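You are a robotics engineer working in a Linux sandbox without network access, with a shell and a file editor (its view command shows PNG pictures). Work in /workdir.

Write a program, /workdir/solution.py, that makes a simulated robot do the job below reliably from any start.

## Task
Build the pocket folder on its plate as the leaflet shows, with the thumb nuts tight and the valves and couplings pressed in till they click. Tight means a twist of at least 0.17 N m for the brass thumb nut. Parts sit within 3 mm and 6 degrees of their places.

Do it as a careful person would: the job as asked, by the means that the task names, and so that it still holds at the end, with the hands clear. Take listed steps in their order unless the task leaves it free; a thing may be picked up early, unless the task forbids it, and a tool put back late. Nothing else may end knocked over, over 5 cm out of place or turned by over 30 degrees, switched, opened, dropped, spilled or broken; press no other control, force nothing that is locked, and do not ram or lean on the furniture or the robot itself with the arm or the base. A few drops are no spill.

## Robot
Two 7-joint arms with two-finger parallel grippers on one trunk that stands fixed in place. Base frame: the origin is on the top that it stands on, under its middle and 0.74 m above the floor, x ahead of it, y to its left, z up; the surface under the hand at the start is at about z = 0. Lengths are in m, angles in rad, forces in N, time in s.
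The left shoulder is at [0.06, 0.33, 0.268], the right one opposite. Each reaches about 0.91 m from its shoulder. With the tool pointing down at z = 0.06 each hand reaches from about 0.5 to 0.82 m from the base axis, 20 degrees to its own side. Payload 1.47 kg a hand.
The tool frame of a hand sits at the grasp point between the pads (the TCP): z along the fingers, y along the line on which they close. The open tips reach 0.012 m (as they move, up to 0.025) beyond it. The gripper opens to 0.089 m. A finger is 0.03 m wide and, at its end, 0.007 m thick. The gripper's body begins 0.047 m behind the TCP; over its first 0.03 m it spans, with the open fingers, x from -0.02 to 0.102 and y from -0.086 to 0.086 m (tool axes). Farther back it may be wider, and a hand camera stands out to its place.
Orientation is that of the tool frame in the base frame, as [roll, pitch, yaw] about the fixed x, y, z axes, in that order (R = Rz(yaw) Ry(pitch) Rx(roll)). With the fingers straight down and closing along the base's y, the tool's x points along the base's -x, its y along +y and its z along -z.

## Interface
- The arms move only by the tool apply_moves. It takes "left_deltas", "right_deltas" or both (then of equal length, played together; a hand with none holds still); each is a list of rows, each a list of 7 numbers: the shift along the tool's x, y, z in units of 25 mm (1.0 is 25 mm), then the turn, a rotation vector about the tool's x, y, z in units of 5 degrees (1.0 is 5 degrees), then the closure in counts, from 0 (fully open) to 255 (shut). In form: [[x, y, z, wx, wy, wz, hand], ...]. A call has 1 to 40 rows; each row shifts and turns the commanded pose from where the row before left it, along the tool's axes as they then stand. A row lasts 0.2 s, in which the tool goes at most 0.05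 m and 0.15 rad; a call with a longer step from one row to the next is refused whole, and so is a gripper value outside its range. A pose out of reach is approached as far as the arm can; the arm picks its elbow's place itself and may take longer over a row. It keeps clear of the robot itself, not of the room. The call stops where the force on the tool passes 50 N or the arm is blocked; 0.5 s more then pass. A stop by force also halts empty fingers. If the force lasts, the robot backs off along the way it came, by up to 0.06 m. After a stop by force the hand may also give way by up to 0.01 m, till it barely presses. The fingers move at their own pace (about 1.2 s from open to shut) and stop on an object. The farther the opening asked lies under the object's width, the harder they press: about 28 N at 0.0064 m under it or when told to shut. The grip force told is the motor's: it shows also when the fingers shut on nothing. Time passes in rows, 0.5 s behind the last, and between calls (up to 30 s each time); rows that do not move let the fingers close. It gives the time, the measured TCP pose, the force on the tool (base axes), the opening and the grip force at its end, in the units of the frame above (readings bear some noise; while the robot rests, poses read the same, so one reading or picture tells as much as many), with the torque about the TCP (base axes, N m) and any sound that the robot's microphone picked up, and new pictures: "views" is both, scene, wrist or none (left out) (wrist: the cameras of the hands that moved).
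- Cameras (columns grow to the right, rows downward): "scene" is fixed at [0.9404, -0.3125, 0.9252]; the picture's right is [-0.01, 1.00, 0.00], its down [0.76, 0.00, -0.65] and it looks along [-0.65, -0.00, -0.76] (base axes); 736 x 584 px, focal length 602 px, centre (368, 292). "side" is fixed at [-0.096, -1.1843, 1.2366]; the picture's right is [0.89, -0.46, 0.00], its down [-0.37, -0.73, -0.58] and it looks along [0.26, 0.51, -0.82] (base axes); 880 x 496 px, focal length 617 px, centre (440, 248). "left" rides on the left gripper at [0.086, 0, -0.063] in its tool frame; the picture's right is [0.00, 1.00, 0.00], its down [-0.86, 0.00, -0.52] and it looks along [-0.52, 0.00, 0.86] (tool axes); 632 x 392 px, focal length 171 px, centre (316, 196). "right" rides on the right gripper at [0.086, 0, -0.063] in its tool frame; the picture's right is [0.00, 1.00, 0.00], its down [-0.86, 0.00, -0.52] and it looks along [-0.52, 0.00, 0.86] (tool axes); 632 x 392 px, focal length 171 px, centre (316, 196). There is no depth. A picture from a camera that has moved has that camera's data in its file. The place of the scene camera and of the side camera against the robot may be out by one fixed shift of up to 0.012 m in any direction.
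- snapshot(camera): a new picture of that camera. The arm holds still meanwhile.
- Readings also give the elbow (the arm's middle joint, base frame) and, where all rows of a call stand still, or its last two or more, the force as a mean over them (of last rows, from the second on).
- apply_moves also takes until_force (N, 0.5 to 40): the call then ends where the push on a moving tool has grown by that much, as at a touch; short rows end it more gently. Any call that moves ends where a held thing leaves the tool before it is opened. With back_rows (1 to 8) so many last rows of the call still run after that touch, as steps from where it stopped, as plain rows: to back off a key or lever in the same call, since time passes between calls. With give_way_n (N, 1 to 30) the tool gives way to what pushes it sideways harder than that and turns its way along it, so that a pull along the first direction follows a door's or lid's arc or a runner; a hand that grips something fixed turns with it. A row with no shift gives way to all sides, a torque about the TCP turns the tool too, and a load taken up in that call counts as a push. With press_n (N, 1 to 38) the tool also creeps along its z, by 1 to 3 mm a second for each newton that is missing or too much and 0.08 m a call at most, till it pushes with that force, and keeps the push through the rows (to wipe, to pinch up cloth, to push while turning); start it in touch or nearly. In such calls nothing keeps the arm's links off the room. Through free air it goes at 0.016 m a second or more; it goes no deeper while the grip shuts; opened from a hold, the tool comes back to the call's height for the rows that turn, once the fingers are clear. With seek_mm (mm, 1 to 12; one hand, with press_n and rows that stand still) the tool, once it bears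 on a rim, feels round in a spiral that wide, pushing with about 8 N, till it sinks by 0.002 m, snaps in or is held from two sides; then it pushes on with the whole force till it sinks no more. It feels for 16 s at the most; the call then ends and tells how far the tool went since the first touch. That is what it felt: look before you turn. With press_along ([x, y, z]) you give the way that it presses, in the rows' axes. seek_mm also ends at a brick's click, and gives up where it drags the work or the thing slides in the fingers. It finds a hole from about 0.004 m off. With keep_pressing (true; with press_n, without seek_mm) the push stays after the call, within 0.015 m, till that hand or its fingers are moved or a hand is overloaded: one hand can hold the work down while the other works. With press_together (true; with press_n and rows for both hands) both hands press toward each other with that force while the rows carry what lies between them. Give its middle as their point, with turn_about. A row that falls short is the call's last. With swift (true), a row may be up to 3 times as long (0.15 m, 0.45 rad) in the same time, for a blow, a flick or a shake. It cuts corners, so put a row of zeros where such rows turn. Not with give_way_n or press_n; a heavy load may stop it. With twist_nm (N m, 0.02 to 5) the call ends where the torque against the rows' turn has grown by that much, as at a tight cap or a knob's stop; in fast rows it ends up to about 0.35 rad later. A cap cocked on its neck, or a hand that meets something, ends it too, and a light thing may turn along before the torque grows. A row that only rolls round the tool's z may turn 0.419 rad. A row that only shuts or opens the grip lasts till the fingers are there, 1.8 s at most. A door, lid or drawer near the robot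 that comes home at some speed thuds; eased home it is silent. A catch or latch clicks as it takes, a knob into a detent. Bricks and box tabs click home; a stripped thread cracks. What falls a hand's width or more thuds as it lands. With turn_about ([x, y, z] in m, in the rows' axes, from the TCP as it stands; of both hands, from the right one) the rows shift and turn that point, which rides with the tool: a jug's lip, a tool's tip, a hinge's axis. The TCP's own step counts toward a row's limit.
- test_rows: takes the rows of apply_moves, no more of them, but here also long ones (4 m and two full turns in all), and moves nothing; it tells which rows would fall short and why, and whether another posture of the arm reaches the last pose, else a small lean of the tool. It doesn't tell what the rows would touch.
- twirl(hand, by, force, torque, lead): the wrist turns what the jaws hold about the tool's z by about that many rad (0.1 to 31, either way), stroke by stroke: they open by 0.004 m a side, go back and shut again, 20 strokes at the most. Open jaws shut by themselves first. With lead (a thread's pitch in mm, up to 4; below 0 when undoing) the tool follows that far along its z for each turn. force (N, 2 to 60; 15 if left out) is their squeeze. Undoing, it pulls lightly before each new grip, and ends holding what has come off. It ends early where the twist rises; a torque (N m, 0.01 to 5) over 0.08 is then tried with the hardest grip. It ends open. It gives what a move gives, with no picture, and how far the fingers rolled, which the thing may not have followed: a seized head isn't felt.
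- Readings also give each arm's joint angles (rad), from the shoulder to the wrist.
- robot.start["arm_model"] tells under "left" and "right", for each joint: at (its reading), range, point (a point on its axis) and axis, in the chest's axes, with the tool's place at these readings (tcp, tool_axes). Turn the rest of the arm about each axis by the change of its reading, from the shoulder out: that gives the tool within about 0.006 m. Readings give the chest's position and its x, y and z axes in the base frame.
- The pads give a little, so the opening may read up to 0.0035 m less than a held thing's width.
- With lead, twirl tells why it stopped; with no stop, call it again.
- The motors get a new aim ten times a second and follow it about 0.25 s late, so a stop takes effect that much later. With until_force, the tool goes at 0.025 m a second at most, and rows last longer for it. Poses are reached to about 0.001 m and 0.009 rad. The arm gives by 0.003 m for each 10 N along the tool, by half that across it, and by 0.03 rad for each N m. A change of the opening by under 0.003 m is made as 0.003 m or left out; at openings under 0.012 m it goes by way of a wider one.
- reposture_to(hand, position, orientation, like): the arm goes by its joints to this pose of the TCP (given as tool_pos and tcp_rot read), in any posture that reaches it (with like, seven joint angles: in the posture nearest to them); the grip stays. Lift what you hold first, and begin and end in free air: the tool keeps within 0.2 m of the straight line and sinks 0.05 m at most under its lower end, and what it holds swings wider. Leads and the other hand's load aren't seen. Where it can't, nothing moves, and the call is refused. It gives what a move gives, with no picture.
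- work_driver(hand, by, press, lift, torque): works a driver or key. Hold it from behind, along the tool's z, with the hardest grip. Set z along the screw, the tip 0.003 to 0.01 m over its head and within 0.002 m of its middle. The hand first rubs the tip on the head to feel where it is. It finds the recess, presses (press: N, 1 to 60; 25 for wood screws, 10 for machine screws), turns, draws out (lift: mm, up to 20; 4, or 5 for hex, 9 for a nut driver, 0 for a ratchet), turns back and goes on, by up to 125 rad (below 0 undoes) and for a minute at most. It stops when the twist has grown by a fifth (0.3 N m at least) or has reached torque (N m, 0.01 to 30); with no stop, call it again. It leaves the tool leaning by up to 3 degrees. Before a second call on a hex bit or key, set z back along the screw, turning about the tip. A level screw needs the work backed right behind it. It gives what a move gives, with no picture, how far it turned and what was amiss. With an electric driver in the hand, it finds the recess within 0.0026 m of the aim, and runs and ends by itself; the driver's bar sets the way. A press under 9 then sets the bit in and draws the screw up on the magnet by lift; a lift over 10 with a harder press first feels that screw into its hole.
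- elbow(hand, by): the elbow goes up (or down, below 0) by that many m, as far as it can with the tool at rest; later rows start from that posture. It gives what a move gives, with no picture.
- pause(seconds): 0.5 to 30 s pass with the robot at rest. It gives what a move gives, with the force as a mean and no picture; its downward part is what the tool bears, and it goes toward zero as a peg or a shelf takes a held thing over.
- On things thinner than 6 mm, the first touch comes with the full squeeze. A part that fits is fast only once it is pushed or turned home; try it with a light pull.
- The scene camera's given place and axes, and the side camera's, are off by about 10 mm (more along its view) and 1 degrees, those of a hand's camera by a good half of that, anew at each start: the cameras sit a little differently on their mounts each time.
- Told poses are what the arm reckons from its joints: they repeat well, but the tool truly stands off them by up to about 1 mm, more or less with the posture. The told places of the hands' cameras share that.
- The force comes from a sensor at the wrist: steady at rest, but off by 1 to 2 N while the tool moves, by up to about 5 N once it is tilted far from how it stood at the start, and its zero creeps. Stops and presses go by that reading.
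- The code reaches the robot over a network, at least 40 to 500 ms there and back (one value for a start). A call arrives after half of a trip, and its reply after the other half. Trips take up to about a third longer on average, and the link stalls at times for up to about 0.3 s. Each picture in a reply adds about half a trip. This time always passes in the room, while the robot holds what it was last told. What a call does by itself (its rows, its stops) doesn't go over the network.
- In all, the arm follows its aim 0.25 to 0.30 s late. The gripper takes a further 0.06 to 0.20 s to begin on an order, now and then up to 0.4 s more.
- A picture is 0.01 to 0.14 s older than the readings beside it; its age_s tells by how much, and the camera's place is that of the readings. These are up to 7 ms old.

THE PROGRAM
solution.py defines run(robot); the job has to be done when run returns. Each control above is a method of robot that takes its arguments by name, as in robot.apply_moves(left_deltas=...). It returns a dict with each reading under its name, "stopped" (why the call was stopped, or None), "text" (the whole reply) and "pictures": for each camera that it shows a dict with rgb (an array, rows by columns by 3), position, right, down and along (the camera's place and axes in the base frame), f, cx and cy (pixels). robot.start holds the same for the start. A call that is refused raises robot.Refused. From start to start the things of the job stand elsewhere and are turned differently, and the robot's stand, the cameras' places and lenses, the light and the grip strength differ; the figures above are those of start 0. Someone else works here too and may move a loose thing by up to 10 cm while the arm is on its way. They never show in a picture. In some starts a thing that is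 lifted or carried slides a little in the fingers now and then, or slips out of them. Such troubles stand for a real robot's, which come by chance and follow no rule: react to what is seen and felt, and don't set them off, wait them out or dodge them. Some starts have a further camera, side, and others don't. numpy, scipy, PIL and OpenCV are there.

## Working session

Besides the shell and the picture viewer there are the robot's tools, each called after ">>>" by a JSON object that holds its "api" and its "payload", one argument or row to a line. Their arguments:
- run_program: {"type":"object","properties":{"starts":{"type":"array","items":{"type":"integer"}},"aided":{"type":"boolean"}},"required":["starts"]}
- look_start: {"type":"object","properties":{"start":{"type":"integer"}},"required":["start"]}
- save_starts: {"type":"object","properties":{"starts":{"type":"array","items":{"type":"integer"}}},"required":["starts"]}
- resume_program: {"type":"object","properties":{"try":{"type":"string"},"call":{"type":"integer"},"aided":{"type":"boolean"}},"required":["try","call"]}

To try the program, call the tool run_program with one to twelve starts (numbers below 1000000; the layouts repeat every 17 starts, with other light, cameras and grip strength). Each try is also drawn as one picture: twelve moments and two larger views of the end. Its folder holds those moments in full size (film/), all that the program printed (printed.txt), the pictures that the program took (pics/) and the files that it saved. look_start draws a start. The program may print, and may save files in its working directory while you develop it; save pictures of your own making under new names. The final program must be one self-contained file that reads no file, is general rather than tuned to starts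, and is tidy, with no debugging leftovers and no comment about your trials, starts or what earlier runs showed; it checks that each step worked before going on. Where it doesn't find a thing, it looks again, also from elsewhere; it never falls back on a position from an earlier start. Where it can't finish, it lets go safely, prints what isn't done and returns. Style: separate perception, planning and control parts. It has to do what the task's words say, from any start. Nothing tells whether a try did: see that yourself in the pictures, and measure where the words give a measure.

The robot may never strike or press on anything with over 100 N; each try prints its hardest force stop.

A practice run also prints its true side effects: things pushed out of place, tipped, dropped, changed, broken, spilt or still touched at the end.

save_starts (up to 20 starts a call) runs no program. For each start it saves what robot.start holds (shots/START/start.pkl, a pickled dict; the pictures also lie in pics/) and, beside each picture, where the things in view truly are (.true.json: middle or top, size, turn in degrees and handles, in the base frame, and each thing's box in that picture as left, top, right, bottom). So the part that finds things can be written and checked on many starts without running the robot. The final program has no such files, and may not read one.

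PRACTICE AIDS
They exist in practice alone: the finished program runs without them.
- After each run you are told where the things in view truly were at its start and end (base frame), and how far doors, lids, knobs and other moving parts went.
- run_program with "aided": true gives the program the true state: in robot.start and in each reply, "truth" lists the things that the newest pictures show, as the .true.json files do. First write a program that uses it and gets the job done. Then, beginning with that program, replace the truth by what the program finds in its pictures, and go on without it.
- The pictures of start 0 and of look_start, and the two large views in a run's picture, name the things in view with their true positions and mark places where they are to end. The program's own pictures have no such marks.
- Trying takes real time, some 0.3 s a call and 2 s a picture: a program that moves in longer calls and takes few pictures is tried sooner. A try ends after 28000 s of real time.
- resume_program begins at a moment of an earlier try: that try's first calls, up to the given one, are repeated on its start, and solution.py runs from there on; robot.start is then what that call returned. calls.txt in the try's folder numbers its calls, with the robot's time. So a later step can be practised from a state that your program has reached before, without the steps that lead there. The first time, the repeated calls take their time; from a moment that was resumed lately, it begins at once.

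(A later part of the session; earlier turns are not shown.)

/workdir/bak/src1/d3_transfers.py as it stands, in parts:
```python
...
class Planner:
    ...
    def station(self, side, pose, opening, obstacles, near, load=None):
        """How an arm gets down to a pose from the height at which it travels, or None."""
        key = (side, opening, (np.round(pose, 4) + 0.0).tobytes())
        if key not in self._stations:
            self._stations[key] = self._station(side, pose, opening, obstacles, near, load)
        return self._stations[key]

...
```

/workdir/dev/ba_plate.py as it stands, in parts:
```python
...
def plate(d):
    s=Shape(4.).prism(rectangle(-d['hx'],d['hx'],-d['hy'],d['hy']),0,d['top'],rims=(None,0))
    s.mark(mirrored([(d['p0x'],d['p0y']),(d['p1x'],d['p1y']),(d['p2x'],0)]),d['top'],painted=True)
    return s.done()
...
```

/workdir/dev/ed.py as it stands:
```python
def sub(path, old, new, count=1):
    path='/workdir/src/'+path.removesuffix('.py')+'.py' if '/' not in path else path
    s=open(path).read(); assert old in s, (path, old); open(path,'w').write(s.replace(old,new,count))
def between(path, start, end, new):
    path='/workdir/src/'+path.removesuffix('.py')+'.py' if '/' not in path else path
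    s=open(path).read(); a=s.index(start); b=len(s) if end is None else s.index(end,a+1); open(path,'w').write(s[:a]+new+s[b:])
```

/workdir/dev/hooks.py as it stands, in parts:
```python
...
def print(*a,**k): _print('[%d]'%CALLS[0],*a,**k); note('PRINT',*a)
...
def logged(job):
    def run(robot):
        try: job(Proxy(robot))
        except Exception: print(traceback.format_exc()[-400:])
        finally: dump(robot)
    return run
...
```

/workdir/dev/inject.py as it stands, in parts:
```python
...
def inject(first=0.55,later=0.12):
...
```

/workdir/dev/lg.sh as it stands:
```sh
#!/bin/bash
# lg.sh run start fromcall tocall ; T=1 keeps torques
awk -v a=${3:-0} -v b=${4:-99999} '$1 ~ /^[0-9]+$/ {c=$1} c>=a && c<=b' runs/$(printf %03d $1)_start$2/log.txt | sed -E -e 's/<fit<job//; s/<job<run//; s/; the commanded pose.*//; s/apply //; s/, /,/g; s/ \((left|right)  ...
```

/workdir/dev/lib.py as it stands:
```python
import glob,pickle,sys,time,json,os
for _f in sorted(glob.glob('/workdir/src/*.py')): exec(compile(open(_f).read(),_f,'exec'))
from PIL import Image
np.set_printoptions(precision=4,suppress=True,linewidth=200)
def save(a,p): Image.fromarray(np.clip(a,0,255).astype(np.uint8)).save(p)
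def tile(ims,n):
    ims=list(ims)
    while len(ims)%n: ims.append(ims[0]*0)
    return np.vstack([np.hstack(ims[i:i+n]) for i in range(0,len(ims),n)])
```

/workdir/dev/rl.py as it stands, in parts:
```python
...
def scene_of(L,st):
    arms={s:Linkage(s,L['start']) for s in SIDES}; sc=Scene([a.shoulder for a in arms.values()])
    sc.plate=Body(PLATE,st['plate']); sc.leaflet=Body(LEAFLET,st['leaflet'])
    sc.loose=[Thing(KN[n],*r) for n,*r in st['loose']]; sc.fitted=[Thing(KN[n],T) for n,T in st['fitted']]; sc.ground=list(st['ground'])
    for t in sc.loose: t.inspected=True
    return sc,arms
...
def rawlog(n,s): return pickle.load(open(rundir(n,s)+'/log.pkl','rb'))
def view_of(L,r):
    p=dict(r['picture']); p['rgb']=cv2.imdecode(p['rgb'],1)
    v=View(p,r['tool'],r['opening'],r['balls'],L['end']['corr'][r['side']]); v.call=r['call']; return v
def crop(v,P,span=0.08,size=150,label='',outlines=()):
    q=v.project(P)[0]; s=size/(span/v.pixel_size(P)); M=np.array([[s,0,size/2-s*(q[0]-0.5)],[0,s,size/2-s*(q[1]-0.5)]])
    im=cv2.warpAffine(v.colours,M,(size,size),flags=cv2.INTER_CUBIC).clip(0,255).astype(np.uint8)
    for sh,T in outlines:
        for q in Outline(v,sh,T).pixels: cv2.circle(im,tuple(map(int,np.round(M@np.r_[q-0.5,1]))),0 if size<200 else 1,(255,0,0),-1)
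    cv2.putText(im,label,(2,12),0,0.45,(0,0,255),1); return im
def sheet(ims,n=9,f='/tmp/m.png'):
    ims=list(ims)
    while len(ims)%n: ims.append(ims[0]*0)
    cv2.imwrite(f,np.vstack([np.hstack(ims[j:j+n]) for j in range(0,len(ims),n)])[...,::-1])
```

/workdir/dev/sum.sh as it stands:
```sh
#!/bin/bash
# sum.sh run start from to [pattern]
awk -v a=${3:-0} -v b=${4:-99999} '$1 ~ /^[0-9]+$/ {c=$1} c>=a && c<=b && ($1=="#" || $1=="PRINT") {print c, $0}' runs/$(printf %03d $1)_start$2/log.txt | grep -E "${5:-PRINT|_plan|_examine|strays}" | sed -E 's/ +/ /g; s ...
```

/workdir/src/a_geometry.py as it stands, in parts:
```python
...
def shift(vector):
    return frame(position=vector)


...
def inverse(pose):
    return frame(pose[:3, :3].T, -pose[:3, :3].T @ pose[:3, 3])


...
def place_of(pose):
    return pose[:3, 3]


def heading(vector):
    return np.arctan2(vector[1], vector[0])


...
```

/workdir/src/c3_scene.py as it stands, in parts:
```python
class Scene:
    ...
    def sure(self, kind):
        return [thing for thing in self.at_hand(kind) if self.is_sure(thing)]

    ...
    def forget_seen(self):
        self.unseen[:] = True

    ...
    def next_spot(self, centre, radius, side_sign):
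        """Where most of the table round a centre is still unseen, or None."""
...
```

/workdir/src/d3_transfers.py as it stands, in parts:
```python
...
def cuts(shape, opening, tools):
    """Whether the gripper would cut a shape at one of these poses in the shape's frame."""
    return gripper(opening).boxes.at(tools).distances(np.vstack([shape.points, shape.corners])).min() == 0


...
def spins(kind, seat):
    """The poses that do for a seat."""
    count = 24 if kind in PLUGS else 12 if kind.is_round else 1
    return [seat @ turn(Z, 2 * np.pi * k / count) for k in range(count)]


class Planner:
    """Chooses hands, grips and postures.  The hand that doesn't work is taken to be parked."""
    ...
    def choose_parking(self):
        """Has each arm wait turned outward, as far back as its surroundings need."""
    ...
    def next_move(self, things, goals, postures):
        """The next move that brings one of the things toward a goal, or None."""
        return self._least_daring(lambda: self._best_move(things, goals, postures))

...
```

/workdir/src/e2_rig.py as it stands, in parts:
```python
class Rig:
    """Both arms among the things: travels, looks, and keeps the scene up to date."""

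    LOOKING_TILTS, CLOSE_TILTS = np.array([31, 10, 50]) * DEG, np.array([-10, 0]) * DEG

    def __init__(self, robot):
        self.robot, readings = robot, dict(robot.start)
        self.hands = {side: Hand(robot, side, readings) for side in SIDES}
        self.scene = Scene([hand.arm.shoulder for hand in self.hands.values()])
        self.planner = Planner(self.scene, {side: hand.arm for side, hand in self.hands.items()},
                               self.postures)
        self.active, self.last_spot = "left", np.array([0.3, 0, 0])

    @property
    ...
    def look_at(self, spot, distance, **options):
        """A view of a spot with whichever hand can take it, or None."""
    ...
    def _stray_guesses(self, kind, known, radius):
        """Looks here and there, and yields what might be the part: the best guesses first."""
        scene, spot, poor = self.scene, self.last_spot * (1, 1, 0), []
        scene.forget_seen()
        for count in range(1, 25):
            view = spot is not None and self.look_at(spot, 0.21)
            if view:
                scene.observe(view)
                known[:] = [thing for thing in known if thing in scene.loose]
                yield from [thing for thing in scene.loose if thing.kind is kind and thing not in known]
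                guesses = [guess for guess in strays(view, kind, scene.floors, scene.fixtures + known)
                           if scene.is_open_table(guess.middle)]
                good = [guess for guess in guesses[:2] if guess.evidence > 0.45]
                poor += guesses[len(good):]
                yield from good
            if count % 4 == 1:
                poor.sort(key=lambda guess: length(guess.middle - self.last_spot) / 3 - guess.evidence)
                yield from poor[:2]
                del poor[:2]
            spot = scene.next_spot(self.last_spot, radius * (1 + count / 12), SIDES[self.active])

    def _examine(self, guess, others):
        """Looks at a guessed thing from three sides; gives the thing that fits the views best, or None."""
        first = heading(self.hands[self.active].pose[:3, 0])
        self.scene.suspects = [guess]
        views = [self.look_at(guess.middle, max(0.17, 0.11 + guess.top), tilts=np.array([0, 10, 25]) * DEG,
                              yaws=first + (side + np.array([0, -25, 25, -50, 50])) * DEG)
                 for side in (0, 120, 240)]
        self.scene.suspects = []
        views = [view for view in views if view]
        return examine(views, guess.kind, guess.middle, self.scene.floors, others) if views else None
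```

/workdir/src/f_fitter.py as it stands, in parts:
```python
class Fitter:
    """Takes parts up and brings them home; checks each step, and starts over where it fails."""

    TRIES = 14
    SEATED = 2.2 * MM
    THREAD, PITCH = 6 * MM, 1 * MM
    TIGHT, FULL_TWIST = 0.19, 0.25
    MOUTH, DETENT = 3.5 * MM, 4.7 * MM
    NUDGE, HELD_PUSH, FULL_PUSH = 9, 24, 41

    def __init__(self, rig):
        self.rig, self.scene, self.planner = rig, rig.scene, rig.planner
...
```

View /workdir/runs/046_start159/film.png

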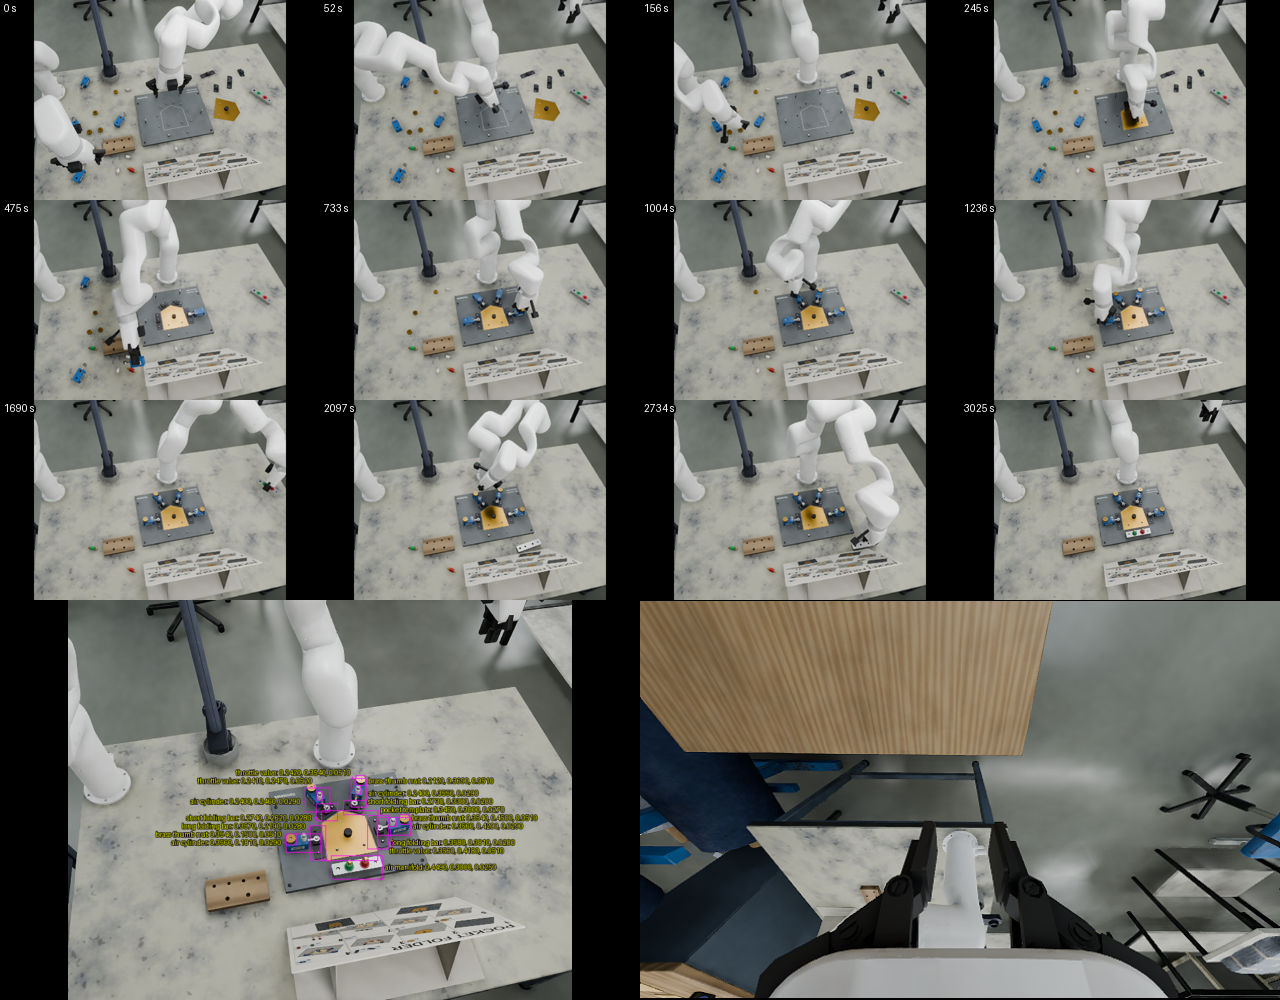

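```bash
cd /workdir; W=170 dev/lg.sh 46 159 917 924 | cut -c1-170; W=150 dev/sum.sh 46 159 920 1225 "strays" | cut -c1-130 | head -50; W=170 dev/lg.sh 46 159 1225 1229;  W=170 dev/lg.sh 46 159 1240 1242; W=170 dev/lg.sh 46 159 1277 1282; sed -n 1,58p src/c2b_strays.py; sed -n 136,175p src/c3_scene.py; grep -n "def approaches_to_push" -A28 src/d3_transfers.py
```

```text
917 1687s l set_opening<shut_on<squeeze [315. 818.7 31. ] F [-1.0,0.6,-0.4] w 0.0299
918 1689s l reach<_take<fit [315.3 819.2 76.1] F [-1.0,1.0,-2.1] w 0.0299
919 1690s l lift<_take<fit [315.2 818.3 116.5] F [-1.0,0.9,-2.4] w 0.0299
920 1693s l repos travel<arrive<_bring [493.5 388.3 153.7] F [-0.5,0.5,-0.2] w 0.023 heard: thud stopped: the held thing left the tool
PRINT manifold: the manifold slipped out of the fingers
921 1698s l repos travel<look<look_at [514.6 425.2 111.8] F [-0.8,0.9,-0.1] w 0.023 q [-1.011,0.571,0.757,1.812,-0.003,1.295,-2.349]
922 1699s l look<look_at<_stray_guesses [514.6 425.1 111.8] F [-0.8,0.8,-0.1] w 0.023
923 snap left look<look_at<_stray_guesses view 97
 # strays 0.44@[0.27 0.38] 0.36@[0.47 0.24] cpu 2.7
924 1705s l repos travel<look<look_at [284.7 404.6 140. ] F [-1.0,0.8,-0.1] w 0.023 q [0.005,-0.426,-0.515,2.665,0.044,1.215,-2.546]
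923 strays .44@[.27 .38] .36@[.47 .24] cpu 2.7
944 strays .51@[.38 .48] .48@[.28 .48] .37@[.32 .48] cpu 2.2
965 strays .62@[.62 .11] .49@[.41 .01] cpu 2.5
978 strays .55@[.37 .48] .45@[.32 .48] cpu 2.6
991 strays .40@[.78 -.25] .36@[.48 .24] cpu 1.8
998 strays .54@[.13 1.] .47@[.19 1.06] cpu 2.1
1013 strays .40@[.25 .11] .37@[.19 .22] .36@[.17 .26] .36@[.18 .2] cpu 2.3
1018 strays .38@[.67 1.] cpu 2.0
1024 strays .36@[-.11 .4] cpu 2.2
1060 strays .56@[.57 .17] cpu 1.9
1077 strays .40@[.28 .99] cpu 2.0
1086 strays cpu 1.8
1090 strays .53@[-.26 .98] .40@[-.01 1.08] cpu 2.0
1110 strays .35@[.16 .27] cpu 2.6
1124 strays .52@[-.16 .25] .45@[.18 .2] .41@[.18 .33] .37@[.18 .25] cpu 1.9
1158 strays .48@[.37 .1] cpu 2.3
1171 strays .48@[.18 .42] .39@[.36 .47] cpu 2.5
1188 strays .50@[.18 .29] .46@[.18 .22] cpu 2.0
1204 strays cpu 2.6
1207 strays cpu 2.7
1211 strays cpu 2.3
1215 strays .77@[.54 .43] .47@[.51 .45] .39@[.4 .48] cpu 2.7
1225 2376s l repos travel<arrive<_go_to [531.5 429.4 108.8] F [-0.4,1.3,-0.7] w 0.0 q [-0.37,0.202,0.168,2.162,-0.044,0.778,1.656]
1226 2377s l reach<arrive<_go_to [531.1 429.3 79.6] F [-0.6,1.5,-1.0] w 0.0
1227 snap left _go_to<_shove<fit view 177
 # confirm True ev 0.92 sup 338 [0.5363 0.4328 0.0109]
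1228 2380s l reach<_shove<fit [531.8 429.5 46.1] F [-0.1,1.3,-0.4] w 0.0 stopped in row 2: touch
PRINT manifold: the left hand met something on its way
1229 2382s l lift<clear_hands<fit [531.3 429.4 109.4] F [-0.5,1.3,-1.0] w 0.0
1240 2404s l reach<arrive<_go_to [541.9 433.1 79.1] F [-0.5,1.4,-0.5] w 0.0
1241 snap left _go_to<_shove<fit view 181
 # confirm True ev 0.91 sup 318 [0.5377 0.4331 0.011 ]
1242 2408s l reach<_shove<fit [541.6 433.4 45.9] F [-1.0,2.0,-0.1] w 0.0 stopped in row 2: touch
PRINT manifold: the left hand met something on its way
1277 2507s l repos travel<arrive<_go_to [534.5 353.9 109.6] F [-0.8,1.3,-1.1] w 0.0 q [1.173,0.63,-1.333,2.136,0.752,0.991,2.562]
1278 2509s l reach<arrive<_go_to [533.9 353.9 71.1] F [-0.7,1.4,-0.7] w 0.0
1279 snap left _go_to<_shove<fit view 192
 # confirm True ev 0.88 sup 330 [0.5398 0.4341 0.0111]
1280 2512s l reach<_shove<fit [534.1 353.9 26.3] F [-0.4,1.5,-0.5] w 0.0
1281 2516s l touch<_shove<fit [534.4 388.9 26.1] F [-0.5,1.2,-0.6] w 0.0
1282 2518s l _shove<fit<run [534.3 385.3 71.3] F [-0.5,1.4,-0.9] w 0.0


ANYHOW = np.array([10 * MM, 10 * MM, 6 * MM, 12 * DEG, 12 * DEG, 20 * DEG])


def slabs_of(floors):
    """The flat main bodies of the things on which a part may come to lie."""
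    return Boxes.joined([floor.boxes[:1] for floor in floors])


def floor_at(floors, point):
    """The height of the slab or the table under a point."""
    slabs = slabs_of(floors)
    levels = point * (1, 1, 0) + slabs.poses[:, :3, 3] * Z
    return slabs.tops()[slabs.distances(levels).diagonal() == 0].max(initial=0)


def nearby(bodies, kind, spot):
    return [body for body in bodies if body.boxes.distances(spot[None]).min() < 0.06 + kind.shape.radius]


def stray_spots(view, kind, floors, others):
    """Where a view shows something that has a kind's tone or size and is none of the others."""
    grid = TableGrid(2 * MM, 20 * MM)
    colours, known = view.from_above(grid)
    hulls = [carry(body.pose, hull) for body in others for hull in body.shape.hulls[body in floors:]]
    explained = view.covered(hulls, grid.points)
    ground = is_bare(colours) \
        | view.covered([carry(floor.pose, floor.shape.hulls[0]) for floor in floors], grid.points)
    known &= cv2.blur((ground & known).astype(np.float32), (75, 75)) \
        > 0.3 * cv2.blur(known.astype(np.float32), (75, 75))
    spots = [patches(colours, known, grid, TONES[tone], explained) for tone in kind.tones]
    if kind is NUT:
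        brass = [carry(floor.pose, floor.shape.hulls[0]) for floor in floors if floor.shape is TEMPLATE.shape]
        spots.append(patches(colours, known, grid, HOLE_TONE, explained | ~view.covered(brass, grid.points)))
    if kind is MANIFOLD:
        spots.append(outline_spots(view, kind, grid.points[::2, ::2][(known > explained)[::2, ::2]]))
    return np.vstack([each[(view.pixel_size(each) < 2.2 * MM) & (view.slant(each) < 56 * DEG)][:10]
                      for each in spots])


def outline_spots(view, kind, points, count=4):
    """The points round which the edges of a long box show best; its colour tells nothing."""
    points = points[(view.pixel_size(points) < 2.2 * MM) & (view.slant(points) < 56 * DEG)].astype(float)
    poses = [planar(0, 0, yaw, -0.015) @ turn(X, 90 * DEG) @ shift((0, 15 * MM, -11 * MM))
             for yaw in np.arange(0, 180, 6) * DEG]
    scores = np.full(len(points), -1.0)
    cells = np.round(points[:, :2] / 0.12) @ (1, 100)
    for cell in np.unique(cells):
        middle = points[cells == cell].mean(0)
        scores[cells == cell] = search(view, kind.shape, shift(middle) @ poses,
                                       points[cells == cell] - middle, 2).max(0)
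    spots = []
    while len(spots) < count and scores.max(initial=0) > 0.27:
        spots.append(points[scores.argmax()])
        scores[length(points - spots[-1]) < kind.shape.radius] = -1
    return np.reshape(spots, (-1, 3))

                self.loose.remove(old)

    def is_open_table(self, point):
        """Whether a point lies within the arms' reach and clear of the robot's own feet."""
        gaps = Boxes.joined([foot.boxes for foot in self.feet]).distances(point[None])
        return gaps.min() > 0.015 and min(length(point - foot.middle) for foot in self.feet) < 0.72

    def forget_seen(self):
        self.unseen[:] = True

    def _note_seen(self, view):
        points = self.grid.points.reshape(-1, 3).astype(float)
        seen = view.shows(points) & (view.pixel_size(points) < 1.8 * MM) \
            & (view.slant(points) < 52 * DEG)
        for body in self.feet + [self.leaflet]:
            seen &= ~body.hides(view.eye, points)
        self.unseen &= ~seen.reshape(self.unseen.shape)

    def next_spot(self, centre, radius, side_sign):
        """Where most of the table round a centre is still unseen, or None."""
        points = self.grid.points
        away = length(points[..., :2] - centre[:2])
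        behind = carry(inverse(self.leaflet.pose), points)
        on_table = (np.abs(carry(inverse(self.plate.pose), points))[..., :2] < self.HALF_TABLE).all(-1)
        likely = on_table * np.exp(-(away / radius) ** 2) \
            * ((behind[..., 0] < 0) | (np.abs(behind[..., 1]) > 0.22))
        gain = ndimage.gaussian_filter(likely * self.unseen, 2.5, mode="constant") * self.unseen
        if gain.max() < 0.02:
            return None
        gain[points[..., 1] * side_sign < -0.1] *= 0.3
        spot = points.reshape(-1, 3)[gain.argmax()].astype(float)
        self.unseen &= length(points - spot) > 0.09
        return spot

    def free_spots(self, but=None):
        """Places on the table with the free room round each."""
        points = self.grid.points.reshape(-1, 3).astype(float)
        ground = np.vstack(self.ground + [carry(self.plate.pose, PLATE.corners)[:, :2]])
        points = points[Delaunay(ground).find_simplex(points[:, :2]) >= 0]
        return points * (1, 1, 0), self.obstacles(but).distances(points).min(0)
175:def approaches_to_push(thing, way, floor, obstacles):
176-    """The ways down behind a thing from which the shut fingertips can push it along."""
177-    ahead, tips = unit(way), (floor + 2 * MM, carry(thing.pose, thing.kind.centre)[2] - MM)
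178-    stances = [(turning, aside * MM) for turning in (90, -90, 0, 180)
179-               for aside in (0, 6, -6, 12, -12, 16, -16)[:7 if turning % 180 else 3]]
180-    for (turning, aside), tip in itertools.product(stances, tips):
181-        place = carry(thing.pose, thing.kind.centre) * (1, 1, 0) + aside * np.cross(Z, ahead)
182-        pose = raised(shift(place), tip + tip_reach(0)) @ pointing(heading(way) + turning * DEG)
183-        while cuts(thing.shape, 0, inverse(thing.pose) @ pose):
184-            pose = shift(-2 * MM * ahead) @ pose
185-        pose = shift(-2 * MM * ahead) @ pose
186-        room = min(elbow_room(shift(share * way) @ pose, HOVER * Z, 0, obstacles) for share in (0, 0.5, 1))
187-        if room > 0:
188-            yield Approach(tightness(room) + 100 * (abs(aside) + tip - tips[0]) + (turning % 180 == 0),
189-                           pose, HOVER * Z, 0.0)
190-
191-
192-def approaches_to_leave(kind, grip, goals, obstacles, least=0.0):
193-    """The ways down to those of the goals at which the fingers can open."""
194-    found = []
195-    for pose in filter(is_workable, np.array(goals) @ grip.tool):
196-        back = max(HOVER, kind.entry + 0.012) * Z
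197-        room = elbow_room(pose, back, grip.width + RELEASE, obstacles)
198-        if room > least:
199-            found.append(Approach(np.pi - lean_of(pose) + tightness(room), pose, back, grip.width + RELEASE))
200-    return by_cost(found)[:26]
201-
202-
203-def spins(kind, seat):
```

```bash
cd /workdir; grep -n "def cuts" -A14 src/d3_transfers.py; grep -n "def _manifold" -A16 src/b_models.py; grep -n "proof\|likely_faces" src/b_models.py; cat > dev/t75.py <<'EOF'
exec(open('/workdir/dev/rl.py').read())
L=rawlog(46,159); P=np.array([.536,.433,.011]); ims=[]
for c in (923,944,978,1215,1218,1221):
    r=[r for r in L['views'] if r['call']==c]
    if r:
        v=view_of(L,r[0]); ims.append(crop(v,P,0.3,400,str(c)))
sheet(ims,3)
EOF
OMP_NUM_THREADS=1 python dev/t75.py
```

```text
46:def cuts(shape, opening, tools):
47-    """Whether the gripper would cut a shape at one of these poses in the shape's frame."""
48-    return gripper(opening).boxes.at(tools).distances(np.vstack([shape.points, shape.corners])).min() == 0
49-
50-
51-@functools.lru_cache(maxsize=None)
52-def usual_grips(kind):
53-    """The ways to take a thing that lies as usual."""
54-    grips = []
55-    for site, sign, tilt in itertools.product(kind.sites, (1, -1), TILTS):
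56-        point, width = np.multiply(site.point, MM), site.width * MM
57-        level = shift(point) @ level_axes(sign * np.array(site.axis), kind.down)
58-        sunk = min(site.depth * MM + PAD_HALF * abs(np.sin(tilt)), site.deepest * MM,
59-                   carry(kind.resting(kind.down), point)[2] - 1.5 * MM)
60-        for share in (0, 0.5, -0.5, 1, -1) if site.reach > 5 else (0,):
143:def _manifold():
144-    shape = Shape(2).prism(rounded(-62, 62, -15, 15, 3), 0, 22, rims=(0, 1), weight=0.6)
145-    for x, radius in ((-20, 4.4), (20, 4.4), (-48, 3.5), (48, 5)):
146-        hole = circle(radius, (x, 0), 16)
147-        shape.mark(hole, 22).mark(hole, 0, at=UNDERSIDE)
148-    return shape.mark(circle(12.45, (-20, 0), 32), 22).mark(circle(12.45, (20, 0), 32), 22).done()
149-
150-
151-def _rack():
152-    shape = Shape(3).prism(rounded(-76, 76, -39, 39, 3), 0, 16, rims=(0, 0.3))
153-    for x in (-54.8, -18.3, 18.3, 54.8):
154-        shape.mark(circle(4.1, (x, 19.8), 12), 16)
155-    for x in (-25.4, 25.4):
156-        shape.mark(circle(5.1, (x, -18.8), 12), 16)
157-    return shape.done()
158-
159-
219:    proof: the evidence that leaves no doubt when it is sought in any pose in close views.
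227:        self.is_round, self.chance, self.proof = is_round, chance, 0.18 + 0.8 * chance
231:        self.likely_faces = [face for face in self.faces if np.ptp(shape.corners @ face) < 32 * MM]
```

View /tmp/m.png

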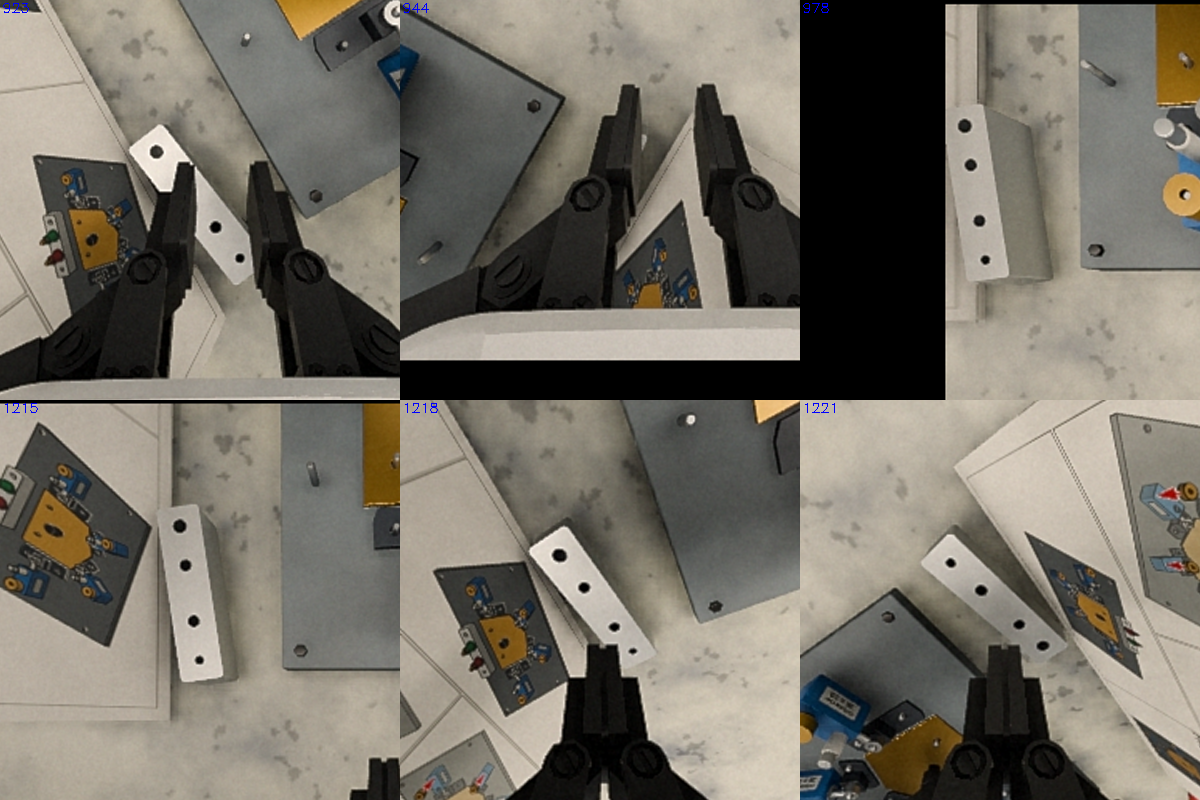

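```bash
cd /workdir; cat > /tmp/e.py <<'EOF'
exec(open('/workdir/dev/ed.py').read())
sub('d3_transfers','''        while cuts(thing.shape, 0, inverse(thing.pose) @ pose):
            pose = shift(-2 * MM * ahead) @ pose
        pose = shift(-2 * MM * ahead) @ pose
''','''        nearer = (shift(-back * ahead) @ pose for back in np.arange(thing.shape.radius + 0.04, 0, -2 * MM))
        touching = next((each for each in nearer if cuts(thing.shape, 0, inverse(thing.pose) @ each)), pose)
        pose = shift(-4 * MM * ahead) @ touching
''')
sub('e2_rig','''        """Looks here and there, and yields what might be the part: the best guesses first."""
        scene, spot, poor = self.scene, self.last_spot * (1, 1, 0), []
        scene.forget_seen()
        for count in range(1, 25):
            view = spot is not None and self.look_at(spot, 0.21)
            if view:
''','''        """Looks here and there, and yields what might be the part: the best guesses first."""
        scene, poor = self.scene, []
        for count, view in enumerate(self._views_round(self.last_spot * (1, 1, 0), radius)):
            if view:
''')
sub('e2_rig','''                del poor[:2]
            spot = scene.next_spot(self.last_spot, radius * (1 + count / 12), SIDES[self.active])
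''','''                del poor[:2]

    def _views_round(self, centre, radius):
        """Views ever farther round a spot; the fingers hide some of it, so it is seen from all sides."""
        first = heading(self.hands[self.active].pose[:3, 0])
        sides = {0: 0, 1: 180, 6: 90, 7: 270}
        self.scene.forget_seen()
        for count in range(27):
            if count in sides:
                yield self.look_at(centre, 0.21, yaws=first + sides[count] * DEG + self.YAW_PLAY)
            else:
                spot = self.scene.next_spot(centre, radius * (1 + count / 13), SIDES[self.active])
                yield None if spot is None else self.look_at(spot, 0.21)
''')
sub('e2_rig','''yaws=first + (side + np.array([0, -25, 25, -50, 50])) * DEG)''','''yaws=first + side * DEG + self.YAW_PLAY)''')
sub('e2_rig','''np.array([-10, 0]) * DEG
''','''np.array([-10, 0]) * DEG
    YAW_PLAY = np.array([0, -25, 25, -50, 50]) * DEG
''')
sub('f_fitter','TRIES = 14','TRIES = 20')
EOF
python /tmp/e.py
cat > dev/t76.py <<'EOF'
exec(open('/workdir/dev/rl.py').read())
L=rawlog(46,159); r=[r for r in L['views'] if r['call']==1227][0]
sc,arms=scene_of(L,r['state']); pl=Planner(sc,arms,dict(r['joints'])); pl.choose_parking(); pl.floor=PARTS_HEIGHT
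t=time.time(); m=pl.next_move(sc.sure(MANIFOLD),spins(MANIFOLD,sc.plate.pose@MANIFOLD_SEAT),r['joints'])
print(type(m).__name__,place_of(m.station.approach.pose).round(3),m.way.round(3),time.time()-t)
EOF
OMP_NUM_THREADS=1 python dev/t76.py; W=210 dev/lg.sh 46 155 612 621; W=150 dev/sum.sh 46 155 600 700 "PRINT|_plan"; cat dev/inject.py
```

```text
Shove [0.541 0.512 0.026] [-0.013 -0.048  0.   ] 10.173731327056885
612 1197s l repos travel<arrive<_go_to [255.1 523.2 132.2] F [0.5,-1.2,-0.4] w 0.036 q [-1.218,0.29,0.672,2.157,-0.326,1.676,0.749]
613 1199s l repos travel<arrive<_go_to [274.5 283.5 127.5] F [0.5,-1.3,-0.8] w 0.036 q [-1.201,0.89,1.623,2.363,-0.585,1.791,1.421]
614 1201s l repos travel<arrive<_go_to [114.7 223. 115.6] F [0.4,-1.2,-0.5] w 0.036 q [-0.813,1.628,1.909,2.815,-0.798,2.004,1.105]
615 1202s l reach<arrive<_go_to [115. 222.9 83.2] F [0.2,-1.1,-0.4] w 0.036
616 snap left _go_to<_take<fit view 57
 # confirm True ev 0.81 sup 340 [0.098 0.2518 0.0068]
617 1204s l reach<_take<fit [115. 222.8 83.3] F [0.1,-1.3,-0.5] w 0.036
618 1206s l reach<_take<fit [105.5 238.4 51.4] F [0.2,-1.4,-0.7] w 0.036 left hand out of reach,approached as far as the arm can: row 2 (row 2: the arm would meet the robot's body; short by 0.004 m and 0.0 rad)
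619 1207s l reach<_take<fit [105.5 238.4 51.7] F [0.1,-1.2,-0.5] w 0.036 left hand out of reach,approached as far as the arm can: row 1 (row 1: the arm would meet the robot's body; short by 0.024 m and 0.0 rad)
620 1208s l reach<_take<fit [105.5 238.4 51.7] F [0.2,-1.2,-0.4] w 0.036 left hand out of reach,approached as far as the arm can: row 1 (row 1: the arm would meet the robot's body; short by 0.024 m and 0.0 rad)
621 1209s l _take<fit<run [114.6 223.2 83.2] F [0.3,-1.1,-0.7] w 0.036
PRINT thumb nut: the left hand fell short of its goal
621 PRINT thumb nut: the left hand fell short of its goal
625 _plan thumb nut left c15.5 tilt-30 op12 at [.098 .252 .007] cpu 20.6
635 PRINT thumb nut: the left hand fell short of its goal
639 _plan RELAY down [-. -. -1.] thumb nut left c6.9 tilt52 op12 at [.098 .252 .007] cpu 9.9
648 PRINT thumb nut: the left hand fell short of its goal
653 _plan RELAY down [-. -. -1.] thumb nut left c7.9 tilt52 op12 at [.098 .252 .007] cpu 10.0
662 PRINT thumb nut: the left hand fell short of its goal
666 _plan RELAY down [-. -. -1.] thumb nut left c8.7 tilt-37 op12 at [.098 .252 .007] cpu 11.5
684 _plan thumb nut left c1.2 tilt-0 op12 at [.36 .561 .007]
# development only: lets parts fall on purpose while they are carried
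def inject(first=0.55,later=0.12):
    go=Hand.go_by_joints; grasp=Hand.grasp; fit_=Fitter.fit; S=dict(n=0,armed=False,rnd=None)
    def f(s,*a): S['n']=0; S['rnd']=S['rnd'] or np.random.default_rng(int(abs(s.scene.plate.pose[0,3])*1e6)); return fit_(s,*a)
    def g(s,*a): grasp(s,*a); S['armed']=S['rnd'].random()<(later if S['n'] else first); S['n']+=1
    def h(s,joints):
        if not (s.held and S['armed']): return go(s,joints)
        rnd=S['rnd']; way=place_of(s.arm.tool(joints)[0])-place_of(s.pose); go(s,s.joints+rnd.uniform(0.05,0.95)*(joints-s.joints)); S['armed']=False
        step=unit(way*(1,1,0))*rnd.uniform(0.002,0.016); row=np.r_[step@s.aim[:3,:3]/0.025,0,0,0]; shut=255*(1-s.asked/FULL_OPENING); op=s.held_width+3*MM; name=s.held.kind.name; s.held=None; s.asked=op
        s._note(s.robot.apply_moves(**{s.side+'_deltas':[[*row,shut]]+[[*row,255*(1-op/FULL_OPENING)]]*3}))
        raise Lost('INJECTED drop of %s at %s'%(name,np.round(place_of(s.pose),3)))
    Hand.go_by_joints,Hand.grasp,Fitter.fit=h,g,f
def inject_on_plate(odds):
    line_up=Fitter._line_up; fit_=Fitter.fit; S=dict(armed=False,rnd=None)
    def f(s,kind,*a):
        S['rnd']=S['rnd'] or np.random.default_rng(int(abs(s.scene.plate.pose[0,3])*1e6)); S['armed']=S['rnd'].random()<odds.get(kind.name.split()[-1],0); return fit_(s,kind,*a)
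    def g(s,hand,goal,base=None):
        if not (base and S['armed']): return line_up(s,hand,goal,base)
        S['armed']=False; rnd=S['rnd']; s.rig.lift(hand)
        way=(carry(s.scene.plate.pose,(rnd.uniform(-0.09,0.11),rnd.uniform(-0.11,0.11),0))-place_of(hand.pose))*(1,1,0); way*=min(1,0.11/length(way))
        hand.move(shift(way)@hand.aim)
        step=unit(way)*rnd.uniform(0.001,0.008); row=np.r_[step@hand.aim[:3,:3]/0.025,0,0,0]; shut=255*(1-hand.asked/FULL_OPENING); op=hand.held_width+3*MM; name=hand.held.kind.name; hand.held=None; hand.asked=op
        hand._note(hand.robot.apply_moves(**{hand.side+'_deltas':[[*row,shut]]+[[*row,255*(1-op/FULL_OPENING)]]*3}))
        raise Lost('INJ %s'%np.round(place_of(hand.pose),2)[:2])
    Fitter._line_up,Fitter.fit=g,f
```

```bash
cd /workdir; cp -r src bak/src17; cat > solution.py <<'EOF'
exec(open('/workdir/dev/hooks.py').read())
exec(open('/workdir/dev/inject.py').read()); inject(0.22,0.05)
run=logged(run)
EOF
```

```text
(no output)
```

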